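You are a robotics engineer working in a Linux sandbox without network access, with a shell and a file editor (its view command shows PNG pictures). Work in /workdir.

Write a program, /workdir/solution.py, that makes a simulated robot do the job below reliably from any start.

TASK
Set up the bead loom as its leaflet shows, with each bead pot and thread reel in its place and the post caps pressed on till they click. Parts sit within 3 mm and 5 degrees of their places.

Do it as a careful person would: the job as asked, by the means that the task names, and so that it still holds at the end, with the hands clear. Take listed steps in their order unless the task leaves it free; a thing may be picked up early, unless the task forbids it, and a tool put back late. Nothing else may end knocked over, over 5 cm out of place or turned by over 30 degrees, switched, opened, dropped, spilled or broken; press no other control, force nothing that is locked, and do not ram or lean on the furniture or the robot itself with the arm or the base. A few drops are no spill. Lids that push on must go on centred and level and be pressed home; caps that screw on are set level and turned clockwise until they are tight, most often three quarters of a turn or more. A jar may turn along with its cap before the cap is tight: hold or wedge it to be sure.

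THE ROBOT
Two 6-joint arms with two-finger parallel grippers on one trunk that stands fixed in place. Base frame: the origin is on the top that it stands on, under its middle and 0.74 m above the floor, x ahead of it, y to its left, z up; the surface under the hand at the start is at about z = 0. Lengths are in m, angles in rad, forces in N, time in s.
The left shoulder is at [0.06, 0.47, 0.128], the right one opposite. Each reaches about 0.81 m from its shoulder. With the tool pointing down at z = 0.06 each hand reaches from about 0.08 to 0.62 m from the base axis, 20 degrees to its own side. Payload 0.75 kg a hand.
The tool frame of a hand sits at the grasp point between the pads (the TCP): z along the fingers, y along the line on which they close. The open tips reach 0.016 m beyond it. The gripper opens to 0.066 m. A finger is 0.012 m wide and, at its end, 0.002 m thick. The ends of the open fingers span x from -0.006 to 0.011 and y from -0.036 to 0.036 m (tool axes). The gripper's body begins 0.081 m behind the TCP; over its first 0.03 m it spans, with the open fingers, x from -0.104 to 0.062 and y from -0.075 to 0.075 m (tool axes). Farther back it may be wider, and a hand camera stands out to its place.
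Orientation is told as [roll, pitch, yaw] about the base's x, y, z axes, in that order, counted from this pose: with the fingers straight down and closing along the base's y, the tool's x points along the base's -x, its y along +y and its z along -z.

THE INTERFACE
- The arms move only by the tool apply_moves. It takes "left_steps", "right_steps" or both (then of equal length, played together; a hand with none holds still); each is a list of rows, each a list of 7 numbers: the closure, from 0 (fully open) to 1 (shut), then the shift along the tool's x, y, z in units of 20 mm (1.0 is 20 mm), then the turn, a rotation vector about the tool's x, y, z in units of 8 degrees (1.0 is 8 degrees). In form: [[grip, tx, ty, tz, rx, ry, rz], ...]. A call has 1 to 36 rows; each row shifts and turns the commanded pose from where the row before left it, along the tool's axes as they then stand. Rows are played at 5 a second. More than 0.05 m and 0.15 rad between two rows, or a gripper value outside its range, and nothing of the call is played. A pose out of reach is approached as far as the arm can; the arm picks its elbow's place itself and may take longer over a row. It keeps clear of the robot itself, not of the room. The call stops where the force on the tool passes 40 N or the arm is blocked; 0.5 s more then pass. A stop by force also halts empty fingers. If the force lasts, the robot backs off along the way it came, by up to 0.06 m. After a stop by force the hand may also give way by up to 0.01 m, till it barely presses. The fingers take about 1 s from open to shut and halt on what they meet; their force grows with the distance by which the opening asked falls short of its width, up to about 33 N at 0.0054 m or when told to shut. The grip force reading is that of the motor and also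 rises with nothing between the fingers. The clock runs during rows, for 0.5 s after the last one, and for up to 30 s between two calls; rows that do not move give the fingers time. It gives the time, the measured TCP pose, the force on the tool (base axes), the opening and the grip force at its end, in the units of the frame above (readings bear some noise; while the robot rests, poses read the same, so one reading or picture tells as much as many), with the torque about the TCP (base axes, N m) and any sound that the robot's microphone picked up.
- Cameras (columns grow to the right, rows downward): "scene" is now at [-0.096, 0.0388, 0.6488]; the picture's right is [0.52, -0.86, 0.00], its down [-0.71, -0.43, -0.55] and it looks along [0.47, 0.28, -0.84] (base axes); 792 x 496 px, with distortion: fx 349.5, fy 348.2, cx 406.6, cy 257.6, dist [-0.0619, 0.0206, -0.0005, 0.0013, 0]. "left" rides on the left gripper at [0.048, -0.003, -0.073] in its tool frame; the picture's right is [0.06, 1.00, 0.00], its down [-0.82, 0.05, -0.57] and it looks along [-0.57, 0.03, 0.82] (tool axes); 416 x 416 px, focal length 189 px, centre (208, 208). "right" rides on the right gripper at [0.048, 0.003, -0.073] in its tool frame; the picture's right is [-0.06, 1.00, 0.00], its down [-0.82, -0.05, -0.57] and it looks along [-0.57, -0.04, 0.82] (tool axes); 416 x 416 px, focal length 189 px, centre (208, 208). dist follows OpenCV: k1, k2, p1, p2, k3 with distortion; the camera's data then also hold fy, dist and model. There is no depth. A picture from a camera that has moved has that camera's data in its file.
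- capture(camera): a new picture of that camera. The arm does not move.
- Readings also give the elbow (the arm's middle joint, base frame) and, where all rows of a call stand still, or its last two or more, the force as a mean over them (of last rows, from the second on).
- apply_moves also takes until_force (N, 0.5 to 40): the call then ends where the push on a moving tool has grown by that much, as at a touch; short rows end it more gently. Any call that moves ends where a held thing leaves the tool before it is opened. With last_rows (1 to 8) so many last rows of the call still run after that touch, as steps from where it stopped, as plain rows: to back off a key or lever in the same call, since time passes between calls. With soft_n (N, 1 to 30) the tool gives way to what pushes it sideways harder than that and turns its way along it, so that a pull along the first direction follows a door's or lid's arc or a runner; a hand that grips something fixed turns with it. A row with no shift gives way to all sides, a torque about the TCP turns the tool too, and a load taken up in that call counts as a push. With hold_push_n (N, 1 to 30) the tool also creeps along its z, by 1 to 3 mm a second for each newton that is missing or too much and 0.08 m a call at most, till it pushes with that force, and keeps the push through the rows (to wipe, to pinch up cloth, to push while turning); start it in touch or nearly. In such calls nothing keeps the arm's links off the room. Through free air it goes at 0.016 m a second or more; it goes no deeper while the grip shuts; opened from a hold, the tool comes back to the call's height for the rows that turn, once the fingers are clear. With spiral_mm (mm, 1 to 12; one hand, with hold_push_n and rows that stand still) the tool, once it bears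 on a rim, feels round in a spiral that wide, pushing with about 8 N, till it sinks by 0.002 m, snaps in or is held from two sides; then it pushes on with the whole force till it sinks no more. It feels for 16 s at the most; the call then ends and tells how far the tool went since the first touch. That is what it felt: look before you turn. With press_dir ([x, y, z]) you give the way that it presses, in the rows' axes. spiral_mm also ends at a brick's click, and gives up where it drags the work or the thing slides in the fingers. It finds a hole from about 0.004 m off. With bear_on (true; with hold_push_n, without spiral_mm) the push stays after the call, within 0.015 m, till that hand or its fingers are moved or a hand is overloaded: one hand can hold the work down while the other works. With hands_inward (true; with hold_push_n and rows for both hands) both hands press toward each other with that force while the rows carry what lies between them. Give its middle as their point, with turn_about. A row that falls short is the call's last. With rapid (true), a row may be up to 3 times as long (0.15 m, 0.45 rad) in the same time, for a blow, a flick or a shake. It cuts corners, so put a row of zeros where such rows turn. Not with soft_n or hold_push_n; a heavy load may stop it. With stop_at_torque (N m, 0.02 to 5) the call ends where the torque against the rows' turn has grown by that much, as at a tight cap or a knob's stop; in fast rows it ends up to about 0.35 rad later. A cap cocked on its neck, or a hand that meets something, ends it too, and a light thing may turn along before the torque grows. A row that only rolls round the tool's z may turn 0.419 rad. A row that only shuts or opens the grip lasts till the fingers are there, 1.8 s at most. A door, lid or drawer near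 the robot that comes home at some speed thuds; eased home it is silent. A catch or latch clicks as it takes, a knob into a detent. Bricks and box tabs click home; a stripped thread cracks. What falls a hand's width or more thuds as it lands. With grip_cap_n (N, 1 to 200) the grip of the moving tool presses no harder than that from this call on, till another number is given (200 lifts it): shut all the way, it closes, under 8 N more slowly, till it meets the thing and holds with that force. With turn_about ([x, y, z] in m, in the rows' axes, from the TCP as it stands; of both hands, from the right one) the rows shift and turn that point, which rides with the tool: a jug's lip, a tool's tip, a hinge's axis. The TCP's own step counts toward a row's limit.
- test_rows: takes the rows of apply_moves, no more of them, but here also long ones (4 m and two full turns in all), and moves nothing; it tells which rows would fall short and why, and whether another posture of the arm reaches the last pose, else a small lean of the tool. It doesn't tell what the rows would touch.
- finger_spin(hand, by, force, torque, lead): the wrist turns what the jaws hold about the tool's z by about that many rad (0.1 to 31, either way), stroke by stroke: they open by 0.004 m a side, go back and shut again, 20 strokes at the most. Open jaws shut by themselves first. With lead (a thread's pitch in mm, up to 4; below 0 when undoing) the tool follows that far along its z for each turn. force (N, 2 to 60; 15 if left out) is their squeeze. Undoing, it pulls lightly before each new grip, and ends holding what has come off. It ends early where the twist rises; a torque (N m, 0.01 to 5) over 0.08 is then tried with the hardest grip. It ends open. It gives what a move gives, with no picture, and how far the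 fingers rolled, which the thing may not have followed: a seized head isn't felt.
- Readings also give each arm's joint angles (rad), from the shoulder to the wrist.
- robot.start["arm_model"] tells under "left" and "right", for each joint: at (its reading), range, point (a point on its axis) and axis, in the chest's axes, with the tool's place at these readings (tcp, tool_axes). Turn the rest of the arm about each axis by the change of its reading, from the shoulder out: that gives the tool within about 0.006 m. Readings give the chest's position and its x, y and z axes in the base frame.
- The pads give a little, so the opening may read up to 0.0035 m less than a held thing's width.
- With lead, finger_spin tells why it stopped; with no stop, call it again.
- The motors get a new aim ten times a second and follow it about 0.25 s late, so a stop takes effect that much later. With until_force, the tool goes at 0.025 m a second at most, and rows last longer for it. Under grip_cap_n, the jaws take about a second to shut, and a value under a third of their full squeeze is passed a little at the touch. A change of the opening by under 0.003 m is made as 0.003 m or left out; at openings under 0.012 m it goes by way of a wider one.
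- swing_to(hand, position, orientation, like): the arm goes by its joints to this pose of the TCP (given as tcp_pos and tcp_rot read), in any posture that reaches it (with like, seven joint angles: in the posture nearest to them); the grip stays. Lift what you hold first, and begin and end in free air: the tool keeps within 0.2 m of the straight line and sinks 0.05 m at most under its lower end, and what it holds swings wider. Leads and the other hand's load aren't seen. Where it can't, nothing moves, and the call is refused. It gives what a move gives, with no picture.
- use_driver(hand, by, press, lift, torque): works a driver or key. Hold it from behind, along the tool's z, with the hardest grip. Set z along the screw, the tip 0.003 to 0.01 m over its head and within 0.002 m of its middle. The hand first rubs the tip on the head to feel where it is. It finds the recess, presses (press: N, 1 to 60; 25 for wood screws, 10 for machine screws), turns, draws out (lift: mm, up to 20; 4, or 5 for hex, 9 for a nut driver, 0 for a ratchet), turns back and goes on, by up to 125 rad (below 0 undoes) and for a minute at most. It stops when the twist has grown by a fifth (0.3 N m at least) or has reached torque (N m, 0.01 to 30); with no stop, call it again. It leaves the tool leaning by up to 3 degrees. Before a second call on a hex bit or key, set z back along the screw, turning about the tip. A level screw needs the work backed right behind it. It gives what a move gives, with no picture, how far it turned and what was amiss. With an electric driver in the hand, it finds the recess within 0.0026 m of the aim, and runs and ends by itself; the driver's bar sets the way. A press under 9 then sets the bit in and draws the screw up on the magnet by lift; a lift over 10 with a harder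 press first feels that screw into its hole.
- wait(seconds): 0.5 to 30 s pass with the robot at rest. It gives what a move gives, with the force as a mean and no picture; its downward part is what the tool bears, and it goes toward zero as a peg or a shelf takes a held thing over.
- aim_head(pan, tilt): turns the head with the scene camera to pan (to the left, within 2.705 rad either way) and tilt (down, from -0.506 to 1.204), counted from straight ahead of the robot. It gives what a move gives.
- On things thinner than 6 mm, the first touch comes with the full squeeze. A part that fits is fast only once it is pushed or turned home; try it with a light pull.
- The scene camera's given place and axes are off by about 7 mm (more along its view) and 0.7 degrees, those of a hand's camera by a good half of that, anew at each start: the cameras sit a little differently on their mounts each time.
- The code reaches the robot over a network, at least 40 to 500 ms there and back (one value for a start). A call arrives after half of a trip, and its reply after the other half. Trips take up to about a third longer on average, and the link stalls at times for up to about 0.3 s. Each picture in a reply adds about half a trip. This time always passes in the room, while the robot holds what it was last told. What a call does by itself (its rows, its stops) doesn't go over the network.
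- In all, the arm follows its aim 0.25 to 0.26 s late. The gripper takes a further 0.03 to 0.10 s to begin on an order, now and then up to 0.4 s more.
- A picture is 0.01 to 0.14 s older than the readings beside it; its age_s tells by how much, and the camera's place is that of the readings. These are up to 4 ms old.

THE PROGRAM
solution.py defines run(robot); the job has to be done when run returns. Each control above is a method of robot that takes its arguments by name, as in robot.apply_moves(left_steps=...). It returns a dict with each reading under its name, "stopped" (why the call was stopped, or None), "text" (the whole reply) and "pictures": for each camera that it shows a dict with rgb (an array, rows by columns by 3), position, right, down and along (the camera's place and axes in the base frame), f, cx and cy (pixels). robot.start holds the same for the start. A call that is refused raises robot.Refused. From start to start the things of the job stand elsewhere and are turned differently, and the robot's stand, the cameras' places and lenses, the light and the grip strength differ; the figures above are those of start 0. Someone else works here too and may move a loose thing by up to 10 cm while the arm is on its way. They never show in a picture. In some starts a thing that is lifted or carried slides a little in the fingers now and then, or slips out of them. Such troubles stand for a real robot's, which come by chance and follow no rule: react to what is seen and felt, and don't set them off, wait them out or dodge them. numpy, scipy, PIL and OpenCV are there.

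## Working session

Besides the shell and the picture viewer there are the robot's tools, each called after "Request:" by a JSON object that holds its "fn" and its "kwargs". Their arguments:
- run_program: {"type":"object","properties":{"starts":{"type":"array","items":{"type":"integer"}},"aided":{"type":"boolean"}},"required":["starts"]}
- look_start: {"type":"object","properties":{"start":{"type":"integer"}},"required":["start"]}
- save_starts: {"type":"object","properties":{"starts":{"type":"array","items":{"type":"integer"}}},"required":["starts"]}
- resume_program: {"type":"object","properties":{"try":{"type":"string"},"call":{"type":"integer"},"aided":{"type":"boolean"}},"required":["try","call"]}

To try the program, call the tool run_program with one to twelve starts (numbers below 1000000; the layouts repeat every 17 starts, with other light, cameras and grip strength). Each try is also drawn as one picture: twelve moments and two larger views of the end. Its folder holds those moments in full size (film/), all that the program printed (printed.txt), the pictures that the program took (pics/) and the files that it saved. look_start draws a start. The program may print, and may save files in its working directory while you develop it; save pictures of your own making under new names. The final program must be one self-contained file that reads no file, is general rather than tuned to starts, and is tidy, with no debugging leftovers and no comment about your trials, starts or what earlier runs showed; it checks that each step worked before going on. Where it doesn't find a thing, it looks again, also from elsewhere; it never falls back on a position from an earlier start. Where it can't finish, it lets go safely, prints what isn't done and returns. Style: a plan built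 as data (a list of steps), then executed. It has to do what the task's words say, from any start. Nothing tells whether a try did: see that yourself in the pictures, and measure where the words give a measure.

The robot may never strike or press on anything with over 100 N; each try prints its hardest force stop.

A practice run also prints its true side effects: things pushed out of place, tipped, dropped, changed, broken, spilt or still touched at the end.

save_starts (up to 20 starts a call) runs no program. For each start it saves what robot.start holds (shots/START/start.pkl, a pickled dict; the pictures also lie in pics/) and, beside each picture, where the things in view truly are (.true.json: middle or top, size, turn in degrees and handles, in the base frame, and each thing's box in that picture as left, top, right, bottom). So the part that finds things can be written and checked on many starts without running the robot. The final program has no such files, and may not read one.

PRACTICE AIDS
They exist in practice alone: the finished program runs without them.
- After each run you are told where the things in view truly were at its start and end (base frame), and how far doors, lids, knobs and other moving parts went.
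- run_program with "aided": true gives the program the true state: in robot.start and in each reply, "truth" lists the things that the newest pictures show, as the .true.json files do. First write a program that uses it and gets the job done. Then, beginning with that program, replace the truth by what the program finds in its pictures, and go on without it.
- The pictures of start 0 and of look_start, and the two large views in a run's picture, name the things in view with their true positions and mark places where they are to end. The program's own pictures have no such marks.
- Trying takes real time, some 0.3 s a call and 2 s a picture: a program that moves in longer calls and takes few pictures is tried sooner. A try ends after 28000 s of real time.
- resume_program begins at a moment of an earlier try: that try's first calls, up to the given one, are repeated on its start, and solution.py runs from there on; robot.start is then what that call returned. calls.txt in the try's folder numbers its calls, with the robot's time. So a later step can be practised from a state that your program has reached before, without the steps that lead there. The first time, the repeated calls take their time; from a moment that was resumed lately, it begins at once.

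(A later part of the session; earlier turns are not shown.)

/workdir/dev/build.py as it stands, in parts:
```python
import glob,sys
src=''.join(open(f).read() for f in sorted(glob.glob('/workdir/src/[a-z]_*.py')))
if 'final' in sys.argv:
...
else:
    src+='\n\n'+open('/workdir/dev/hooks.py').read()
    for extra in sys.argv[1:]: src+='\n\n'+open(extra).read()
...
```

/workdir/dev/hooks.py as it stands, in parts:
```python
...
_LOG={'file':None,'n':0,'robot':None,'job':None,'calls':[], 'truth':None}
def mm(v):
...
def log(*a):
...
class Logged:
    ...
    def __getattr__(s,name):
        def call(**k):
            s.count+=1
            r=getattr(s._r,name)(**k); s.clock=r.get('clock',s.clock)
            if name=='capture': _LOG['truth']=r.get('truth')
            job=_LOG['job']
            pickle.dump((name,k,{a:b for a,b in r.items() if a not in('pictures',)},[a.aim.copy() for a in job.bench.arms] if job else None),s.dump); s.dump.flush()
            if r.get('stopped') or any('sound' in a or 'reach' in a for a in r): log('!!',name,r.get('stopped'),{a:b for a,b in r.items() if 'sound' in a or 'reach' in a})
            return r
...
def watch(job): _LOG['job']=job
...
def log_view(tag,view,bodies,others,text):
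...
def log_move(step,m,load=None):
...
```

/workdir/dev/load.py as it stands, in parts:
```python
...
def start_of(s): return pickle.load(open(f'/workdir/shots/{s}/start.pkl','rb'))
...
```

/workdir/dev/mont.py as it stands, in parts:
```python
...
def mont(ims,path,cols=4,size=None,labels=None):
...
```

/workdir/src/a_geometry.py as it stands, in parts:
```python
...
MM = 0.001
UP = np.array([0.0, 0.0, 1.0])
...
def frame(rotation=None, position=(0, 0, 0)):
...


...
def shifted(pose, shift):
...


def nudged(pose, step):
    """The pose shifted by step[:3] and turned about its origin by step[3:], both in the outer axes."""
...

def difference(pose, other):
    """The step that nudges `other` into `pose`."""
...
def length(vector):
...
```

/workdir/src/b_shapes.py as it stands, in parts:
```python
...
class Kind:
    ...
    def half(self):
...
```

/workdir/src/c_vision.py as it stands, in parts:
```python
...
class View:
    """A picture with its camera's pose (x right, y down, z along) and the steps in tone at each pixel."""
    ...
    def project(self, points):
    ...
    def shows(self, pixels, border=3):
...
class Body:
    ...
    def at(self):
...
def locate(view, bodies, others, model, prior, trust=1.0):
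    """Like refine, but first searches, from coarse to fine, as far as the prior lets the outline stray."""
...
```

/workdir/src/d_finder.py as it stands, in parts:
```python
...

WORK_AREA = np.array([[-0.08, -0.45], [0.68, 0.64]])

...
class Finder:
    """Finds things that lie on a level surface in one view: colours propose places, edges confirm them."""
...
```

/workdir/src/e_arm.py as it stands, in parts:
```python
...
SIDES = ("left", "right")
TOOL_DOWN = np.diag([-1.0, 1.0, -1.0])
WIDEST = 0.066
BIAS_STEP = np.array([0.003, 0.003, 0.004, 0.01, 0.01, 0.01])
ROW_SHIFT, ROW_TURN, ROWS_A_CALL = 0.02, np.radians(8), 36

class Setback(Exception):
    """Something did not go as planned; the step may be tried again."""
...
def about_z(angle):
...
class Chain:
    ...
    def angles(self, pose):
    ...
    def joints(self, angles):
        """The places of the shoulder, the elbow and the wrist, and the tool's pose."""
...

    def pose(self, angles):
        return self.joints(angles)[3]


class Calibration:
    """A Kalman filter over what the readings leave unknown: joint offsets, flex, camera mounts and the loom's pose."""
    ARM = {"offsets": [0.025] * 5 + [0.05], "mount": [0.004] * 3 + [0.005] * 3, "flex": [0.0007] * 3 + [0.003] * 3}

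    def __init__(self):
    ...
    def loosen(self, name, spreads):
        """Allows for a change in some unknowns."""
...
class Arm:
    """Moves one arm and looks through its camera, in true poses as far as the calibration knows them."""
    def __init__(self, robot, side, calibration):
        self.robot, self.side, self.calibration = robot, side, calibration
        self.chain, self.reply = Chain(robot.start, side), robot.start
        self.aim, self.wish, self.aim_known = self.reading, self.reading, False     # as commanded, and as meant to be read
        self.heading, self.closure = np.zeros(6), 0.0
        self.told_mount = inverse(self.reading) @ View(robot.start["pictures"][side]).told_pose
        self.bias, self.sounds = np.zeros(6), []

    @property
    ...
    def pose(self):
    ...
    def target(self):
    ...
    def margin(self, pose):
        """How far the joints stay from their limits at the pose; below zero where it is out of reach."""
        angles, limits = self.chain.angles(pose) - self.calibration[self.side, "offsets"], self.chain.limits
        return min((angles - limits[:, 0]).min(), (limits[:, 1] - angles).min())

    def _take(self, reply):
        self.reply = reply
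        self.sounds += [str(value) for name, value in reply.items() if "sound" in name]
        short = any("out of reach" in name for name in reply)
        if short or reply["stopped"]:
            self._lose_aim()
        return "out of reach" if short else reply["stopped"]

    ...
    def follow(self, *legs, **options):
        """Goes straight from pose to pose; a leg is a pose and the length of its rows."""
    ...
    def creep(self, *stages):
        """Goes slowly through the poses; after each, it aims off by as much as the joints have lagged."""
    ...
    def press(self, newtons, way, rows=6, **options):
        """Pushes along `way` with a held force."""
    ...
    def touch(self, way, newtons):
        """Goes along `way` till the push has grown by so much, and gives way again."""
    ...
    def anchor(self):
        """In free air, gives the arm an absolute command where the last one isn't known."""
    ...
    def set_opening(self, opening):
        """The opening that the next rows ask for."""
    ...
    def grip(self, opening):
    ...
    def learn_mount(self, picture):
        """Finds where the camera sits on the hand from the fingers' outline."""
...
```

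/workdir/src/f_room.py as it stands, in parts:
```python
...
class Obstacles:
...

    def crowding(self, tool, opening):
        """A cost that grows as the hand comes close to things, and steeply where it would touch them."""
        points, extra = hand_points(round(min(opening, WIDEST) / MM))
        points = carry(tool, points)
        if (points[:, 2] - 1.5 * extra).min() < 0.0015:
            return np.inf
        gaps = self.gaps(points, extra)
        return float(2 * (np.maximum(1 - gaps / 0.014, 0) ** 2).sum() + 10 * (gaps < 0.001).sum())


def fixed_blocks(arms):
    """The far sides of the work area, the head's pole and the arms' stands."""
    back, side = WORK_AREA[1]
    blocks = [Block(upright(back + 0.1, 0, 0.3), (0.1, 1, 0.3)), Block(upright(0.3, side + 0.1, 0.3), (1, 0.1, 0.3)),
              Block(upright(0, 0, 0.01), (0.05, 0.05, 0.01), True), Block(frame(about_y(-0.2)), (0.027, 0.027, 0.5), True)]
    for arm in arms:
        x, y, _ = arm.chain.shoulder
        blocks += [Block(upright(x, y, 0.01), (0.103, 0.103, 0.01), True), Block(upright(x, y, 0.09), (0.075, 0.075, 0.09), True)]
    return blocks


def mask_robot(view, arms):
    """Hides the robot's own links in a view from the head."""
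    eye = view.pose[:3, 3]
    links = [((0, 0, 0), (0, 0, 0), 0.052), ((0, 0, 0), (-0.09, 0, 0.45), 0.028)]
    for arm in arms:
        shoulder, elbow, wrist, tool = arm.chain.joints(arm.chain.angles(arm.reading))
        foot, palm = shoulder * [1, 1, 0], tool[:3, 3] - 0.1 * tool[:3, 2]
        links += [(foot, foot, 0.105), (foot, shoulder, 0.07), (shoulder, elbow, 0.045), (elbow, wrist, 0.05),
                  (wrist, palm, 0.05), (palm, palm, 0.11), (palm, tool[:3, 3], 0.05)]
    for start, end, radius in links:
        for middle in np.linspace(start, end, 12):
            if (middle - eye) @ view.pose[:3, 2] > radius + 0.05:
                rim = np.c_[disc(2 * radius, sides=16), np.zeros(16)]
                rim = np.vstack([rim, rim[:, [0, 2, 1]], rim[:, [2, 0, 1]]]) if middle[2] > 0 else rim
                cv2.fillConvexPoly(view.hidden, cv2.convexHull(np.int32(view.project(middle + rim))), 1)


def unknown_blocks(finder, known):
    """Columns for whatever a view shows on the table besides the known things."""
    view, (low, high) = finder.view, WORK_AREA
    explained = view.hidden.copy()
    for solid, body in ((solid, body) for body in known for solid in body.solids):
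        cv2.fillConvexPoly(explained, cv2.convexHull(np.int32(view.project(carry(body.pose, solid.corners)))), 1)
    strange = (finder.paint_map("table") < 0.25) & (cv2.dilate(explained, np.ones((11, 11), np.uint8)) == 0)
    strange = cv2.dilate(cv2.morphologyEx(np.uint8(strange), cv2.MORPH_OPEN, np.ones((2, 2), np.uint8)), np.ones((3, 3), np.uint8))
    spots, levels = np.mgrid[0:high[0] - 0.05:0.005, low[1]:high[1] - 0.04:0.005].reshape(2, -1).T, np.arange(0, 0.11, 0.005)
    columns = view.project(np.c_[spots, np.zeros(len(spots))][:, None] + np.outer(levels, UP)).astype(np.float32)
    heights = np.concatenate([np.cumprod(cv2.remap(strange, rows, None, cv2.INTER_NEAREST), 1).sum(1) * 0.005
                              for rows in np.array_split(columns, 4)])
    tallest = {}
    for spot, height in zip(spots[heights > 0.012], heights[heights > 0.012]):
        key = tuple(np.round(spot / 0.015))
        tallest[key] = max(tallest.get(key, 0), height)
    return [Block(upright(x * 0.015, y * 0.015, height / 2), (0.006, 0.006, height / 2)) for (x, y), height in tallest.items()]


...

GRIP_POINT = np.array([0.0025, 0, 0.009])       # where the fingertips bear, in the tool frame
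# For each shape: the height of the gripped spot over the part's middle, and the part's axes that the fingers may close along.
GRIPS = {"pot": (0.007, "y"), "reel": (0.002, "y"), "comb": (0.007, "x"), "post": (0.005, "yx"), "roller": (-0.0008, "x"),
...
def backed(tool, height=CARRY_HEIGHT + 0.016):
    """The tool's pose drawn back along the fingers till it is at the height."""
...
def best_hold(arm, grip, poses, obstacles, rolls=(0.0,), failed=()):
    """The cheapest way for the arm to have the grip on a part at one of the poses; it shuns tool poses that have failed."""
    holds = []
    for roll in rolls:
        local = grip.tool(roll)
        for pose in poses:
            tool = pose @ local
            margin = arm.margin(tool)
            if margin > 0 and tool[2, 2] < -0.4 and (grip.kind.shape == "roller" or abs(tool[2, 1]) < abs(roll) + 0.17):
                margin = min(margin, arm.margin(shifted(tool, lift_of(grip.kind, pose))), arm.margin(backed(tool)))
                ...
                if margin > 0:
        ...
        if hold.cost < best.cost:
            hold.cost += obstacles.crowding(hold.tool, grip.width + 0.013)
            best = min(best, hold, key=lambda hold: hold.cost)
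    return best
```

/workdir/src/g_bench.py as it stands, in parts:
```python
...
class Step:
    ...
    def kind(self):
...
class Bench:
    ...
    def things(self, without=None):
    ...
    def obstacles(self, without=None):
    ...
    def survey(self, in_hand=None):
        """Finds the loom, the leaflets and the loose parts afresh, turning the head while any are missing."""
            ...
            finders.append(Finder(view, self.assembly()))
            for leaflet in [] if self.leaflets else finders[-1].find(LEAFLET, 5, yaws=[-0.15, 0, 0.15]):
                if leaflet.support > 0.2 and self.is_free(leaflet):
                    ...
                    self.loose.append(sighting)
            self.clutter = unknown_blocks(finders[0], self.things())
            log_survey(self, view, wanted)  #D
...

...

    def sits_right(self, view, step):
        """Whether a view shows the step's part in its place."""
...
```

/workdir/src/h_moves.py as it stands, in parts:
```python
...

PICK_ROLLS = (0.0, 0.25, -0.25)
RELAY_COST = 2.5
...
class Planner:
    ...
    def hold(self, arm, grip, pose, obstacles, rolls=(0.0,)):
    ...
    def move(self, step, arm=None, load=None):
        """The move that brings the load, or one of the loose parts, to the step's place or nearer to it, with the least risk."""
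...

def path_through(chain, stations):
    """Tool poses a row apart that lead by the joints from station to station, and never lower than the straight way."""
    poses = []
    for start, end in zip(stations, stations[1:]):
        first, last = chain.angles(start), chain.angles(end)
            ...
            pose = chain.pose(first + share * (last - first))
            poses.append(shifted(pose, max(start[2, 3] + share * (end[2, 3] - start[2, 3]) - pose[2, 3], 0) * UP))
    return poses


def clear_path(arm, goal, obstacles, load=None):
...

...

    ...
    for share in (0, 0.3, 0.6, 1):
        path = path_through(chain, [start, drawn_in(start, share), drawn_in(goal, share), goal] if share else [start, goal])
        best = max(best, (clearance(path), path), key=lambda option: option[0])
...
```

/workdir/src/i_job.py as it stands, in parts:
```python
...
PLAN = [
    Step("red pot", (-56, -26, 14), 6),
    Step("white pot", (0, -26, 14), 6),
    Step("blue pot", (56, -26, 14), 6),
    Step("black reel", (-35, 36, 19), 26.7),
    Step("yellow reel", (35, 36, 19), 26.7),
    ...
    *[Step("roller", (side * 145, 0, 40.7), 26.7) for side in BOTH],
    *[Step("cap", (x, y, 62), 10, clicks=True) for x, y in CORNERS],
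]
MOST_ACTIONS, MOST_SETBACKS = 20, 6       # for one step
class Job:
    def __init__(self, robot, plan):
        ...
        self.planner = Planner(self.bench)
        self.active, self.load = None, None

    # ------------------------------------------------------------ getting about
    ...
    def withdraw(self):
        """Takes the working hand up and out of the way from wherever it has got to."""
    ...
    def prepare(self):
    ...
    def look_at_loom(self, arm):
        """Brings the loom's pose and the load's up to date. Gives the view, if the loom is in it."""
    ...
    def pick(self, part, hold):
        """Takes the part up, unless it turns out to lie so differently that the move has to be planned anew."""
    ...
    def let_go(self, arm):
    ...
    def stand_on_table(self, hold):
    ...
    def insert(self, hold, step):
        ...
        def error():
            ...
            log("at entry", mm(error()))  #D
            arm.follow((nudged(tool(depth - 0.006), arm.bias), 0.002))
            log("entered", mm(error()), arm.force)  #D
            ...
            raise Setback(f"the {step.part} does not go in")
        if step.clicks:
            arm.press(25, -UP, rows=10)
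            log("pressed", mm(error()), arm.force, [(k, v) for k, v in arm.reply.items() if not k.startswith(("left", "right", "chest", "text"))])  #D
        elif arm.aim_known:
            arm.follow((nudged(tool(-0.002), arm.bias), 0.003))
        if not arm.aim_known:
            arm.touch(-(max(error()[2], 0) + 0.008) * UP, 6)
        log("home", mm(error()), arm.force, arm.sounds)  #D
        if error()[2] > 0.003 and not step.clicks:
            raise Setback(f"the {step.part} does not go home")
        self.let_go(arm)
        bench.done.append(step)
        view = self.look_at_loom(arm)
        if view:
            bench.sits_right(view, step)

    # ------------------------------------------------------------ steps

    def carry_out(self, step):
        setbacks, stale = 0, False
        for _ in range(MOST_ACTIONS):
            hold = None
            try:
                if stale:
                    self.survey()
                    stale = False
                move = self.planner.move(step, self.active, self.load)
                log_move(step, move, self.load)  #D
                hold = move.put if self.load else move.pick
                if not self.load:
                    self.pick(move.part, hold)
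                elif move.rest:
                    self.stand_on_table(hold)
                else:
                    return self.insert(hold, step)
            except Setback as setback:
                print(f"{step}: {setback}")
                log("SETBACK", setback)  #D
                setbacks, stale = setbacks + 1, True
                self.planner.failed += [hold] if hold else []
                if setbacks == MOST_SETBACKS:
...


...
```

```bash
cd /workdir
python3 - <<'E'
import re
def sub(path,old,new,count=1):
    s=open(path).read(); assert old in s,(path,old); open(path,'w').write(s.replace(old,new,count))
e='src/e_arm.py'
sub(e,'''        self.bias, self.sounds = np.zeros(6), []
''','''        self.bias, self.sounds, self.wall = np.zeros(6), [], NEAREST_WALL
''')
sub(e,'''WIDEST = 0.066
''','''WIDEST = 0.066
NEAREST_WALL = 0.58     # the y that the room's left wall is taken to have until it has been seen
''')
sub(e,'''        angles, limits = self.chain.angles(pose) - self.calibration[self.side, "offsets"], self.chain.limits
        return min((angles - limits[:, 0]).min(), (limits[:, 1] - angles).min())
''','''        angles, limits = self.chain.angles(pose), self.chain.limits
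        read = angles - self.calibration[self.side, "offsets"]
        return min((read - limits[:, 0]).min(), (limits[:, 1] - read).min(), 6 * (self.wall - self.chain.leftmost(angles)))
''')
sub(e,'''    def pose(self, angles):
        return self.joints(angles)[3]
''','''    def pose(self, angles):
        return self.joints(angles)[3]

    def leftmost(self, angles):
        """The greatest y that the upper arm comes to; its bar runs 0.2 rad behind the line from shoulder to elbow."""
        out, across = self.upper * math.sin(angles[1] - 0.2) * math.sin(angles[0]), abs(math.sin(angles[0]))
        return self.shoulder[1] + out + 0.068 * math.cos(angles[0]) + 0.015 * across
''')
sub(e,'''        self.sounds += [str(value) for name, value in reply.items() if "sound" in name]
''','''        self.sounds += [str(reply["heard"])] if reply.get("heard") else []
''')
f='src/f_room.py'
sub(f,'''    def crowding(self, tool, opening):''','''    def crowding(self, tool, opening, floor=0.0):''')
sub(f,'''.min() < 0.0015:''','''.min() < floor + 0.0015:''')
sub(f,'''    """The far sides of the work area, the head's pole and the arms' stands."""
    back, side = WORK_AREA[1]
''','''    """The walls, the head's pole and the arms' stands."""
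    back, side = WORK_AREA[1, 0], arms[0].wall
''')
sub(f,'''def mask_robot(''','''def find_wall(finder):
    """The y at which the table's colour ends to the left, or None where the view doesn't show it."""
    view, lines = finder.view, np.arange(0.5, 0.8, 0.004)
    pixels = view.project(np.array([[(x, y, 0) for x in np.arange(0.18, 0.66, 0.01)] for y in lines]))
    warmth = cv2.remap(finder.tones[..., 1] + finder.tones[..., 2], np.float32(pixels), None, cv2.INTER_LINEAR)
    shown = view.shows(pixels)
    both = shown[4:] & shown[:-4]
    drops = [np.median(row[marks]) if marks.sum() > 8 else 0 for row, marks in zip(warmth[:-4] - warmth[4:], both)]
    return np.average(lines[2:-2], weights=np.greater(drops, 0.6 * max(drops))) if max(drops) > 0.08 else None


def mask_robot(''')
sub(f,'''            hold.cost += obstacles.crowding(hold.tool, grip.width + 0.013)
''','''            floor = min(hold.part[2, 3] - np.abs(hold.part[2, :3]) @ grip.kind.half, 0)
            hold.cost += obstacles.crowding(hold.tool, grip.width + 0.013, floor)
''')
sub(f,'''0:high[0] - 0.05:0.005, low[1]:high[1] - 0.04:0.005]''','''0:high[0] - 0.05:0.005, low[1]:wall - 0.04:0.005]''')
sub(f,'''def unknown_blocks(finder, known):''','''def unknown_blocks(finder, known, wall):''')
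g='src/g_bench.py'
sub(g,'''            for leaflet in [] if''','''            if self.arms[0].wall == NEAREST_WALL:
                self.arms[0].wall = self.arms[1].wall = find_wall(finders[-1]) or NEAREST_WALL
                log("wall %.3f" % self.arms[0].wall)  #D
            for leaflet in [] if''')
sub(g,'''unknown_blocks(finders[0], self.things())''','''unknown_blocks(finders[0], self.things(), self.arms[0].wall)''')
h='src/h_moves.py'
sub(h,'PICK_ROLLS = (0.0, 0.25, -0.25)','PICK_ROLLS = (0.0, 0.22, -0.22, 0.44, -0.44)')
sub(h,'''def path_through(chain, stations):
    """Tool poses a row apart that lead by the joints from station to station, and never lower than the straight way."""
    poses = []
''','''def path_through(arm, stations):
    """Tool poses a row apart that lead by the joints from station to station, never lower than the straight way."""
    chain, poses = arm.chain, []
''')
sub(h,'''            poses.append(shifted(pose, max(start[2, 3] + share * (end[2, 3] - start[2, 3]) - pose[2, 3], 0) * UP))
''','''            pose = shifted(pose, max(start[2, 3] + share * (end[2, 3] - start[2, 3]) - pose[2, 3], 0) * UP)
            outward = about_z(chain.angles(pose)[0])[:, 0]
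            pushed = (shifted(pose, out * outward) for out in np.arange(0, 0.15, 0.004))
            poses.append(next((pose for pose in pushed if chain.leftmost(chain.angles(pose)) < arm.wall), pose))
''')
sub(h,'path_through(chain, [start,','path_through(arm, [start,')
E
cat > dev/t11.py <<'E'
exec(open('/workdir/dev/load.py').read())
class Fake:
    def __init__(s,n): s.start=start_of(n)
    def aim_head(s,**k): pass
    def capture(s,camera): return s.start
def bench_of(n):
    job=Job(Fake(n),PLAN); job.bench.survey(); return job
if __name__=='__main__':
  for n in map(int,sys.argv[1:]):
    t=time.process_time(); job=bench_of(n); b=job.bench; out=[]
    for step in PLAN:
        for k in range(4):
            try: m=job.planner.move(step)
            except Setback as e: out.append('%s %s: %s'%(step.kind.shape,step.place[:2],str(e)[:6])); break
            if m.rest or m.pick.cost>4 or m.put.cost>3: out.append('%s(%d,%d)%s %s l%.0f r%.2f %.0f/%.0f/%.0f'%(step.kind.shape,*(m.part.at[:2]*1000),' RELAY' if m.rest else '',m.pick.arm.side[0],np.degrees(m.pick.grip.lean),m.pick.roll,m.pick.cost,m.put.cost,m.rest))
            if m.rest: m.part.pose=m.put.part
            else: b.loose.remove(m.part); break
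        b.done.append(step)
    print(n,'wall %.3f cpu %.0f'%(b.arms[0].wall,time.process_time()-t),'; '.join(out),flush=True)
E
(python3 dev/t11.py 0 1 2 3 4 5 6 7 8 > tmp/o1 2>&1 & python3 dev/t11.py 9 10 11 12 13 14 15 16 > tmp/o2 2>&1; wait); cat tmp/o1 tmp/o2
```

```text
0 wall 0.650 cpu 12 comb (-102, 0): no way; post(382,522) l l-36 r0.00 1/4/0; post(292,89) RELAY l l0 r0.00 0/0/7; post(440,475) l l-36 r0.00 1/3/0; roller(399,105) l l-12 r0.00 0/17/0; cap(311,16) RELAY l l0 r0.00 0/0/7; cap(390,375) l l36 r0.00 1/4/0; cap(296,-38) RELAY r l0 r0.00 0/0/6; cap(340,-24) l l36 r0.00 1/3/0; cap (145, 46): no cap
1 wall 0.634 cpu 38 reel (-35, 36): no bla; comb(50,298) l l24 r-0.44 21/1/0; post(98,102) RELAY l l24 r0.00 1/0/3; cap(409,-64) RELAY r l-24 r0.00 0/1/5
2 wall 0.608 cpu 38 comb(36,316) l l-24 r0.44 22/1/0; post(126,219) RELAY l l12 r0.00 1/0/3; roller(383,-21) r l36 r0.00 2/3/0; cap(189,-146) RELAY r l-12 r0.00 0/1/6; cap(540,-213) RELAY r l-24 r0.00 0/1/6
3 wall 0.706 cpu 7 comb(101,303) l l0 r-0.22 5/0/0
4 wall 0.606 cpu 30 comb(43,269) l l12 r-0.44 8/0/0; cap(428,-123) RELAY r l-12 r0.00 0/0/5; cap(370,-167) RELAY r l12 r0.00 0/0/4; cap(64,-114) RELAY r l36 r0.00 2/1/3
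5 wall 0.592 cpu 42 pot (56, -26): no blu; reel (35, 36): no yel; comb(179,408) l l-12 r0.00 25/1/0; post(442,344) RELAY l l24 r0.00 2/1/3; post(370,343) RELAY l l24 r-0.22 6/1/4; post(304,343) l l-24 r0.00 26/1/0; roller(378,-19) RELAY l l-24 r0.00 3/1/4; cap(224,-136) RELAY r l-24 r0.00 0/3/4; cap(393,-236) RELAY r l-36 r0.00 3/1/4; cap(147,-256) r l0 r0.00 17/1/0
6 wall 0.600 cpu 11 comb(423,315) l l12 r-0.44 8/0/0; post(317,470) RELAY l l0 r0.00 0/0/4; post(257,330) l l-12 r0.00 1/13/0; roller (145, 0): no rol
7 wall 0.604 cpu 67 pot (0, -26): no whi; pot (56, -26): no blu; post(178,345) RELAY l l-24 r0.00 1/0/3; roller(398,-57) RELAY r l-24 r0.00 0/1/3; roller(80,139) RELAY l l0 r0.22 6/0/6; cap(463,-113) RELAY r l-12 r0.00 0/2/4; cap(230,-215) RELAY r l-12 r0.00 1/0/4; cap (145, 46): no cap
8 wall 0.644 cpu 53 post(90,321) RELAY l l-12 r-0.44 8/0/3; roller(363,-11) r l12 r0.22 5/1/0; cap(472,-142) RELAY r l-24 r0.00 0/1/4; cap(322,-130) RELAY r l-12 r0.00 0/0/4
9 wall 0.640 cpu 28 post(177,427) RELAY l l24 r0.00 0/0/3; post(64,154) RELAY l l-36 r0.00 1/1/3; cap(40,-98) RELAY r l-36 r0.00 2/1/4; cap(57,-171) RELAY r l-36 r0.00 13/1/3
10 wall 0.626 cpu 8 post(92,300) l l-12 r0.44 8/0/0; cap(447,-13) r l-24 r0.00 13/2/0
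11 wall 0.594 cpu 44 comb(51,278) RELAY l l36 r0.00 2/1/3; roller(377,-17) RELAY l l-24 r0.00 4/1/4; cap(479,-199) RELAY r l-12 r0.00 0/3/5; cap(335,-177) RELAY r l-12 r0.00 0/3/6; cap(125,186) l l12 r0.00 48/3/0
12 wall 0.650 cpu 19 pot(499,-205) RELAY r l12 r0.00 0/0/4; post(152,344) RELAY l l24 r0.00 1/0/3; cap(144,-91) RELAY r l-36 r0.00 1/1/4; cap(187,-176) RELAY r l-36 r0.00 2/1/3
13 wall 0.642 cpu 26 pot(56,-120) RELAY r l36 r0.00 1/1/3; post(53,193) RELAY l l24 r0.00 2/0/3; post(19,270) l l-24 r-0.44 8/1/0; roller(383,28) RELAY l l-24 r0.00 2/1/3; cap(416,-162) RELAY r l0 r0.00 0/0/4
14 wall 0.658 cpu 24 pot(65,102) l l-36 r-0.44 9/1/0; reel (-35, 36): no bla; comb(40,245) RELAY l l36 r0.00 2/1/3; post(146,352) RELAY l l12 r0.00 1/0/3; cap(232,-101) RELAY r l0 r0.00 0/0/4
15 wall 0.654 cpu 47 pot(375,-150) RELAY r l0 r0.00 0/0/4; post(77,320) RELAY l l-36 r-0.22 6/1/3; roller(379,-13) r l36 r0.00 3/3/0; cap(474,-25) RELAY r l-36 r0.00 1/2/4; cap(195,-88) RELAY r l24 r0.00 1/1/4
16 wall 0.652 cpu 67 pot (-56, -26): no red; comb(334,352) l l12 r-0.44 8/0/0; post(91,311) l l-12 r-0.22 6/1/0; post (145, 46): no pos; roller(371,230) RELAY l l-24 r0.00 2/1/3; cap(78,-97) RELAY r l-36 r0.00 14/1/5; cap(328,-222) RELAY r l24 r0.00 26/3/7; cap(143,-236) r l0 r0.00 95/1/0; cap (145, 46): no cap
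```

```bash
cd /workdir; cat > dev/t17.py <<'E'
exec(open('/workdir/dev/load.py').read())
P=pickle.load(open('/workdir/tmp/scene_poses.pkl','rb'))
ims=[]
for s in range(17):
    st=start_of(s); v=View(st['pictures']['scene'],P[s]); cal=Calibration()
    class R: start=st
    mask_robot(v,[Arm(R,side,cal) for side in SIDES]); f=Finder(v)
    g=np.mgrid[0.7:0.1:-0.003,0.8:0.5:-0.002]; pts=np.dstack([g[0],g[1],0*g[0]])
    px=v.project(pts).astype(np.float32); im=cv2.remap(v.rgb*(1-v.hidden[...,None]),px,None,cv2.INTER_LINEAR)
    for y in (0.6,0.65): im[::8,int(round((0.8-y)/0.002))]=(0,255,0)
    ims.append(im); print(s,'%.3f'%(find_wall(f) or 0),end='; ')
mont(ims,'/workdir/tmp/a.png',9,None,[str(i) for i in range(17)])
E
python3 dev/t17.py
```

```text
0 0.648; 1 0.648; 2 0.598; 3 0.698; 4 0.598; 5 0.598; 6 0.598; 7 0.598; 8 0.646; 9 0.648; 10 0.648; 11 0.598; 12 0.648; 13 0.648; 14 0.648; 15 0.650; 16 0.646; 
```

View /workdir/tmp/a.png

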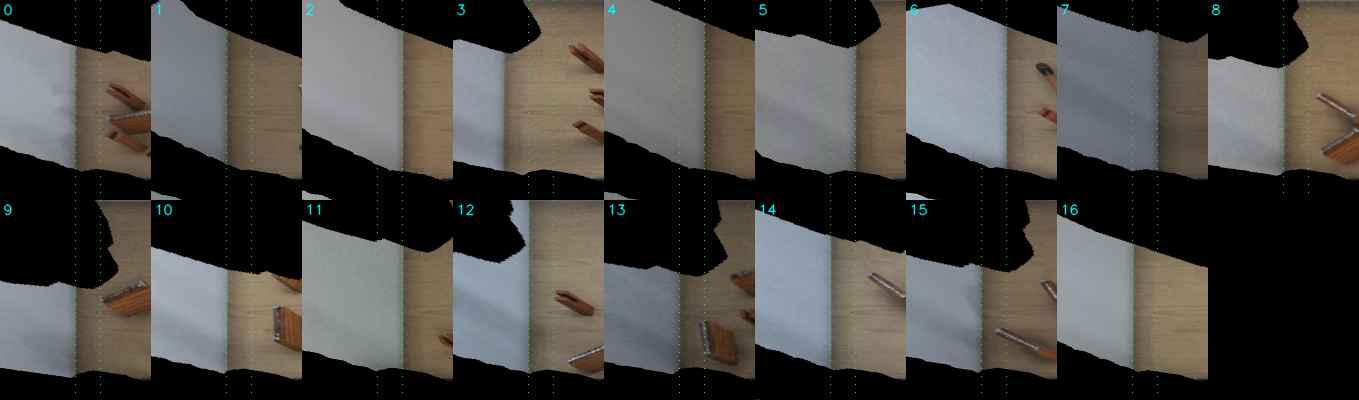

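```bash
cd /workdir; cat > dev/ed.py <<'E'
def sub(path,old,new,count=1):
    path='/workdir/src/'+path if '/' not in path else path
    s=open(path).read(); assert old in s,(path,old); open(path,'w').write(s.replace(old,new,count))
def between(path,start,end,new):
    path='/workdir/src/'+path if '/' not in path else path
    s=open(path).read(); i=s.index(start); j=s.index(end,i) if end else len(s); open(path,'w').write(s[:i]+new+s[j:])
A,B,C,D,E,F,G,H,I='a_geometry.py b_shapes.py c_vision.py d_finder.py e_arm.py f_room.py g_bench.py h_moves.py i_job.py'.split()
E
python3 - <<'X'
import sys; sys.path.insert(0,'dev')
from ed import *
sub(D,'[0.68, 0.64]','[0.68, 0.68]')
sub(G,'''            if self.arms[0].wall == NEAREST_WALL:
                self.arms[0].wall = self.arms[1].wall = find_wall(finders[-1]) or NEAREST_WALL
''','''            if not self.done and len(finders) == 1:
                self.arms[0].wall = self.arms[1].wall = find_wall(finders[0]) or self.arms[0].wall
''')
between(G,'    def sits_right(',None,'''    def misfit(self, view, step, raised=0.0):
        """How far a view shows a placed part to be off its place, or None; it may stand `raised` by up to so much."""
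        camera, goal, others = view.pose, self.goal(step), self.things()
        part = others.pop(1 + self.done.index(step))

        def fit_from(start):
            fit = locate(view, [part], others, lambda values: (camera, [nudged(goal, start + values)]), [0.002] * 3 + [0.04] * 3, 0.15)
            return fit.support[0] * (fit.seen[0] > 30), start + fit.values
        support, off = max((fit_from(np.r_[0, 0, height, 0, 0, 0]) for height in np.arange(0, raised + 0.001, 0.004)), key=lambda fit: fit[0])
        log_view("check", view, [Body(step.kind, nudged(goal, off))], others, "support %.2f off %s" % (support, mm(off)))  #D
        return off if support > 0.4 else None
''')
sub(F,'''GRIP_POINT = np.array([0.0025, 0, 0.009])       # where the fingertips bear, in the tool frame
''','''GRIP_POINT = np.array([0.0025, 0, 0.009])       # where the fingers bear on what they hold, in the tool frame
FINGERTIP = np.array([0.0028, 0, 0.0157])
''')
sub(I,'(x, y, 62), 10, clicks','(x, y, 64), 8, clicks')
sub(I,'''        self.active, self.load = None, None
''','''        self.active, self.load, self.clicked = None, None, []
''')
between(I,'''            arm.follow((nudged(tool(depth - 0.006), arm.bias), 0.002))''','''    # ------------------------------------------------------------ steps''','''            if step.clicks:
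                arm.touch(-(error()[2] + 0.002) * UP, 5)
                log("touched", mm(error()), arm.force, truth_near(bench.goal(step)))  #D
                break
            arm.follow((nudged(tool(depth - 0.006), arm.bias), 0.002))
            log("entered", mm(error()), arm.force)  #D
            bench.calibration.loosen("loom", [0.0007, 0.0007, 0.004])
            if error()[2] > depth - 0.003:
                arm.press(8, -UP, spiral_mm=3)
                log("spiral", mm(error()), arm.force, [v for k, v in arm.reply.items() if "went" in k])  #D
                bench.calibration.loosen("loom", [0.002, 0.002, 0.01])
            if error()[2] < depth - 0.003:
                break
            arm.follow((shifted(arm.pose, 0.03 * UP), 0.01))
        else:
            raise Setback(f"the {step.part} does not go in")
        if arm.aim_known:
            arm.follow((nudged(tool(-0.002), arm.bias), 0.003))
        elif not step.clicks:
            arm.touch(-(max(error()[2], 0) + 0.008) * UP, 6)
        log("home", mm(error()), arm.force, arm.sounds)  #D
        if error()[2] > 0.003 and not step.clicks:
            raise Setback(f"the {step.part} does not go home")
        self.let_go(arm)
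        log("let go", truth_near(bench.goal(step)))  #D
        bench.done.append(step)
        view = self.look_at_loom(arm)
        if view:
            bench.misfit(view, step, step.clicks * depth)

    def press_home(self, step):
        """Presses on the part's top with the shut fingertips till it clicks."""
        bench, arm = self.bench, self.active
        rotation = arm.target[:3, :3]

        def tool(height):
            return frame(rotation, bench.goal(step)[:3, 3] + (step.kind.half[2] + height) * UP - rotation @ FINGERTIP)
        arm.anchor()
        arm.grip(0)
        arm.follow((tool(0.04), 0.015))
        arm.creep(tool(0.024), tool(0.013))
        heard = len(arm.sounds)
        for newtons in (15, 22, 30):
            arm.press(newtons, -UP, rows=8)
            log("pressed", newtons, mm(difference(arm.pose, tool(0))), arm.force, arm.sounds[heard:], truth_near(bench.goal(step)))  #D
            if arm.sounds[heard:]:
                break
        arm.follow((backed(arm.pose, arm.pose[2, 3] + 0.02), 0.01))
        arm.set_opening(WIDEST)
        arm.follow((backed(arm.target), 0.02))
        self.clicked.append(step)
        view = self.look_at_loom(arm)
        if view:
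            bench.misfit(view, step, step.depth * MM)

''')
between(I,'''    def carry_out(''',None,'''    def is_done(self, step):
        return step in (self.clicked if step.clicks else self.bench.done)

    def advance(self, step):
        """Does the next thing that the step needs."""
        if step in self.bench.done:
            return self.press_home(step)
        move = self.planner.move(step, self.active, self.load)
        log_move(step, move, self.load)  #D
        hold = move.put if self.load else move.pick
        try:
            if not self.load:
                self.pick(move.part, hold)
            elif move.rest:
                self.stand_on_table(hold)
            else:
                self.insert(hold, step)
        except Setback:
            self.planner.failed.append(hold)
            raise

    def carry_out(self, step):
        setbacks, stale = 0, False
        for _ in range(MOST_ACTIONS):
            try:
                if stale:
                    self.survey()
                    stale = False
                self.advance(step)
            except Setback as setback:
                print(f"{step}: {setback}")
                log("SETBACK", setback)  #D
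                setbacks, stale = setbacks + 1, True
            if self.is_done(step):
                return
            if setbacks == MOST_SETBACKS:
                break
        raise Setback(f"the {step.part} did not get to its place")


def run(robot):
    robot = Logged(robot)  #D
    job = Job(robot, PLAN)
    watch(job)  #D
    try:
        for arm in job.bench.arms:
            arm.learn_mount(robot.start["pictures"][arm.side])
        job.prepare()
        for step in PLAN:
            job.carry_out(step)
    except Setback as setback:
        print("Giving up:", setback)
    except Exception:  #D
        log_crash()  #D
    job.withdraw()
    log_end()  #D
''')
X
cat >> dev/hooks.py <<'E'
def truth_near(pose):
    T=[t for t in _LOG.get('now') or [] if length(np.array(t['centre'])-pose[:3,3])<0.02]
    return ' '.join('%s %s yaw %.0f z %s'%(t['name'].split()[-1],t['centre'],t['yaw'],t['foot_top_z']) for t in T)
def log_crash():
    import traceback; log('CRASH',traceback.format_exc()); print('CRASH',traceback.format_exc().splitlines()[-1])
def log_end():
    job=_LOG['job']; log('END done',len(job.bench.done),'clicked',len(job.clicked),'cpu %.0f'%_time.process_time())
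E
python3 - <<'X'
import sys; sys.path.insert(0,'/workdir/dev')
from ed import *
sub('/workdir/dev/hooks.py',"            if name=='capture':","            _LOG['now']=r.get('truth')\n            if name=='capture':")
sub('/workdir/dev/hooks.py',"if r.get('stopped') or any('sound' in a or 'reach' in a for a in r): log('!!',name,r.get('stopped'),{a:b for a,b in r.items() if 'sound' in a or 'reach' in a})",
 "odd={a:b for a,b in r.items() if a=='heard' or 'reach' in a or 'leant' in a}\n            if odd or r.get('stopped') and 'as was asked' not in r['stopped']: log('!!',name,(r.get('stopped') or '')[:110],odd)")
X
python3 dev/build.py; python3 dev/t11.py 3
```

```text
1837 lines
3 wall 0.706 cpu 10 comb(101,303) l l0 r-0.22 5/0/0
```

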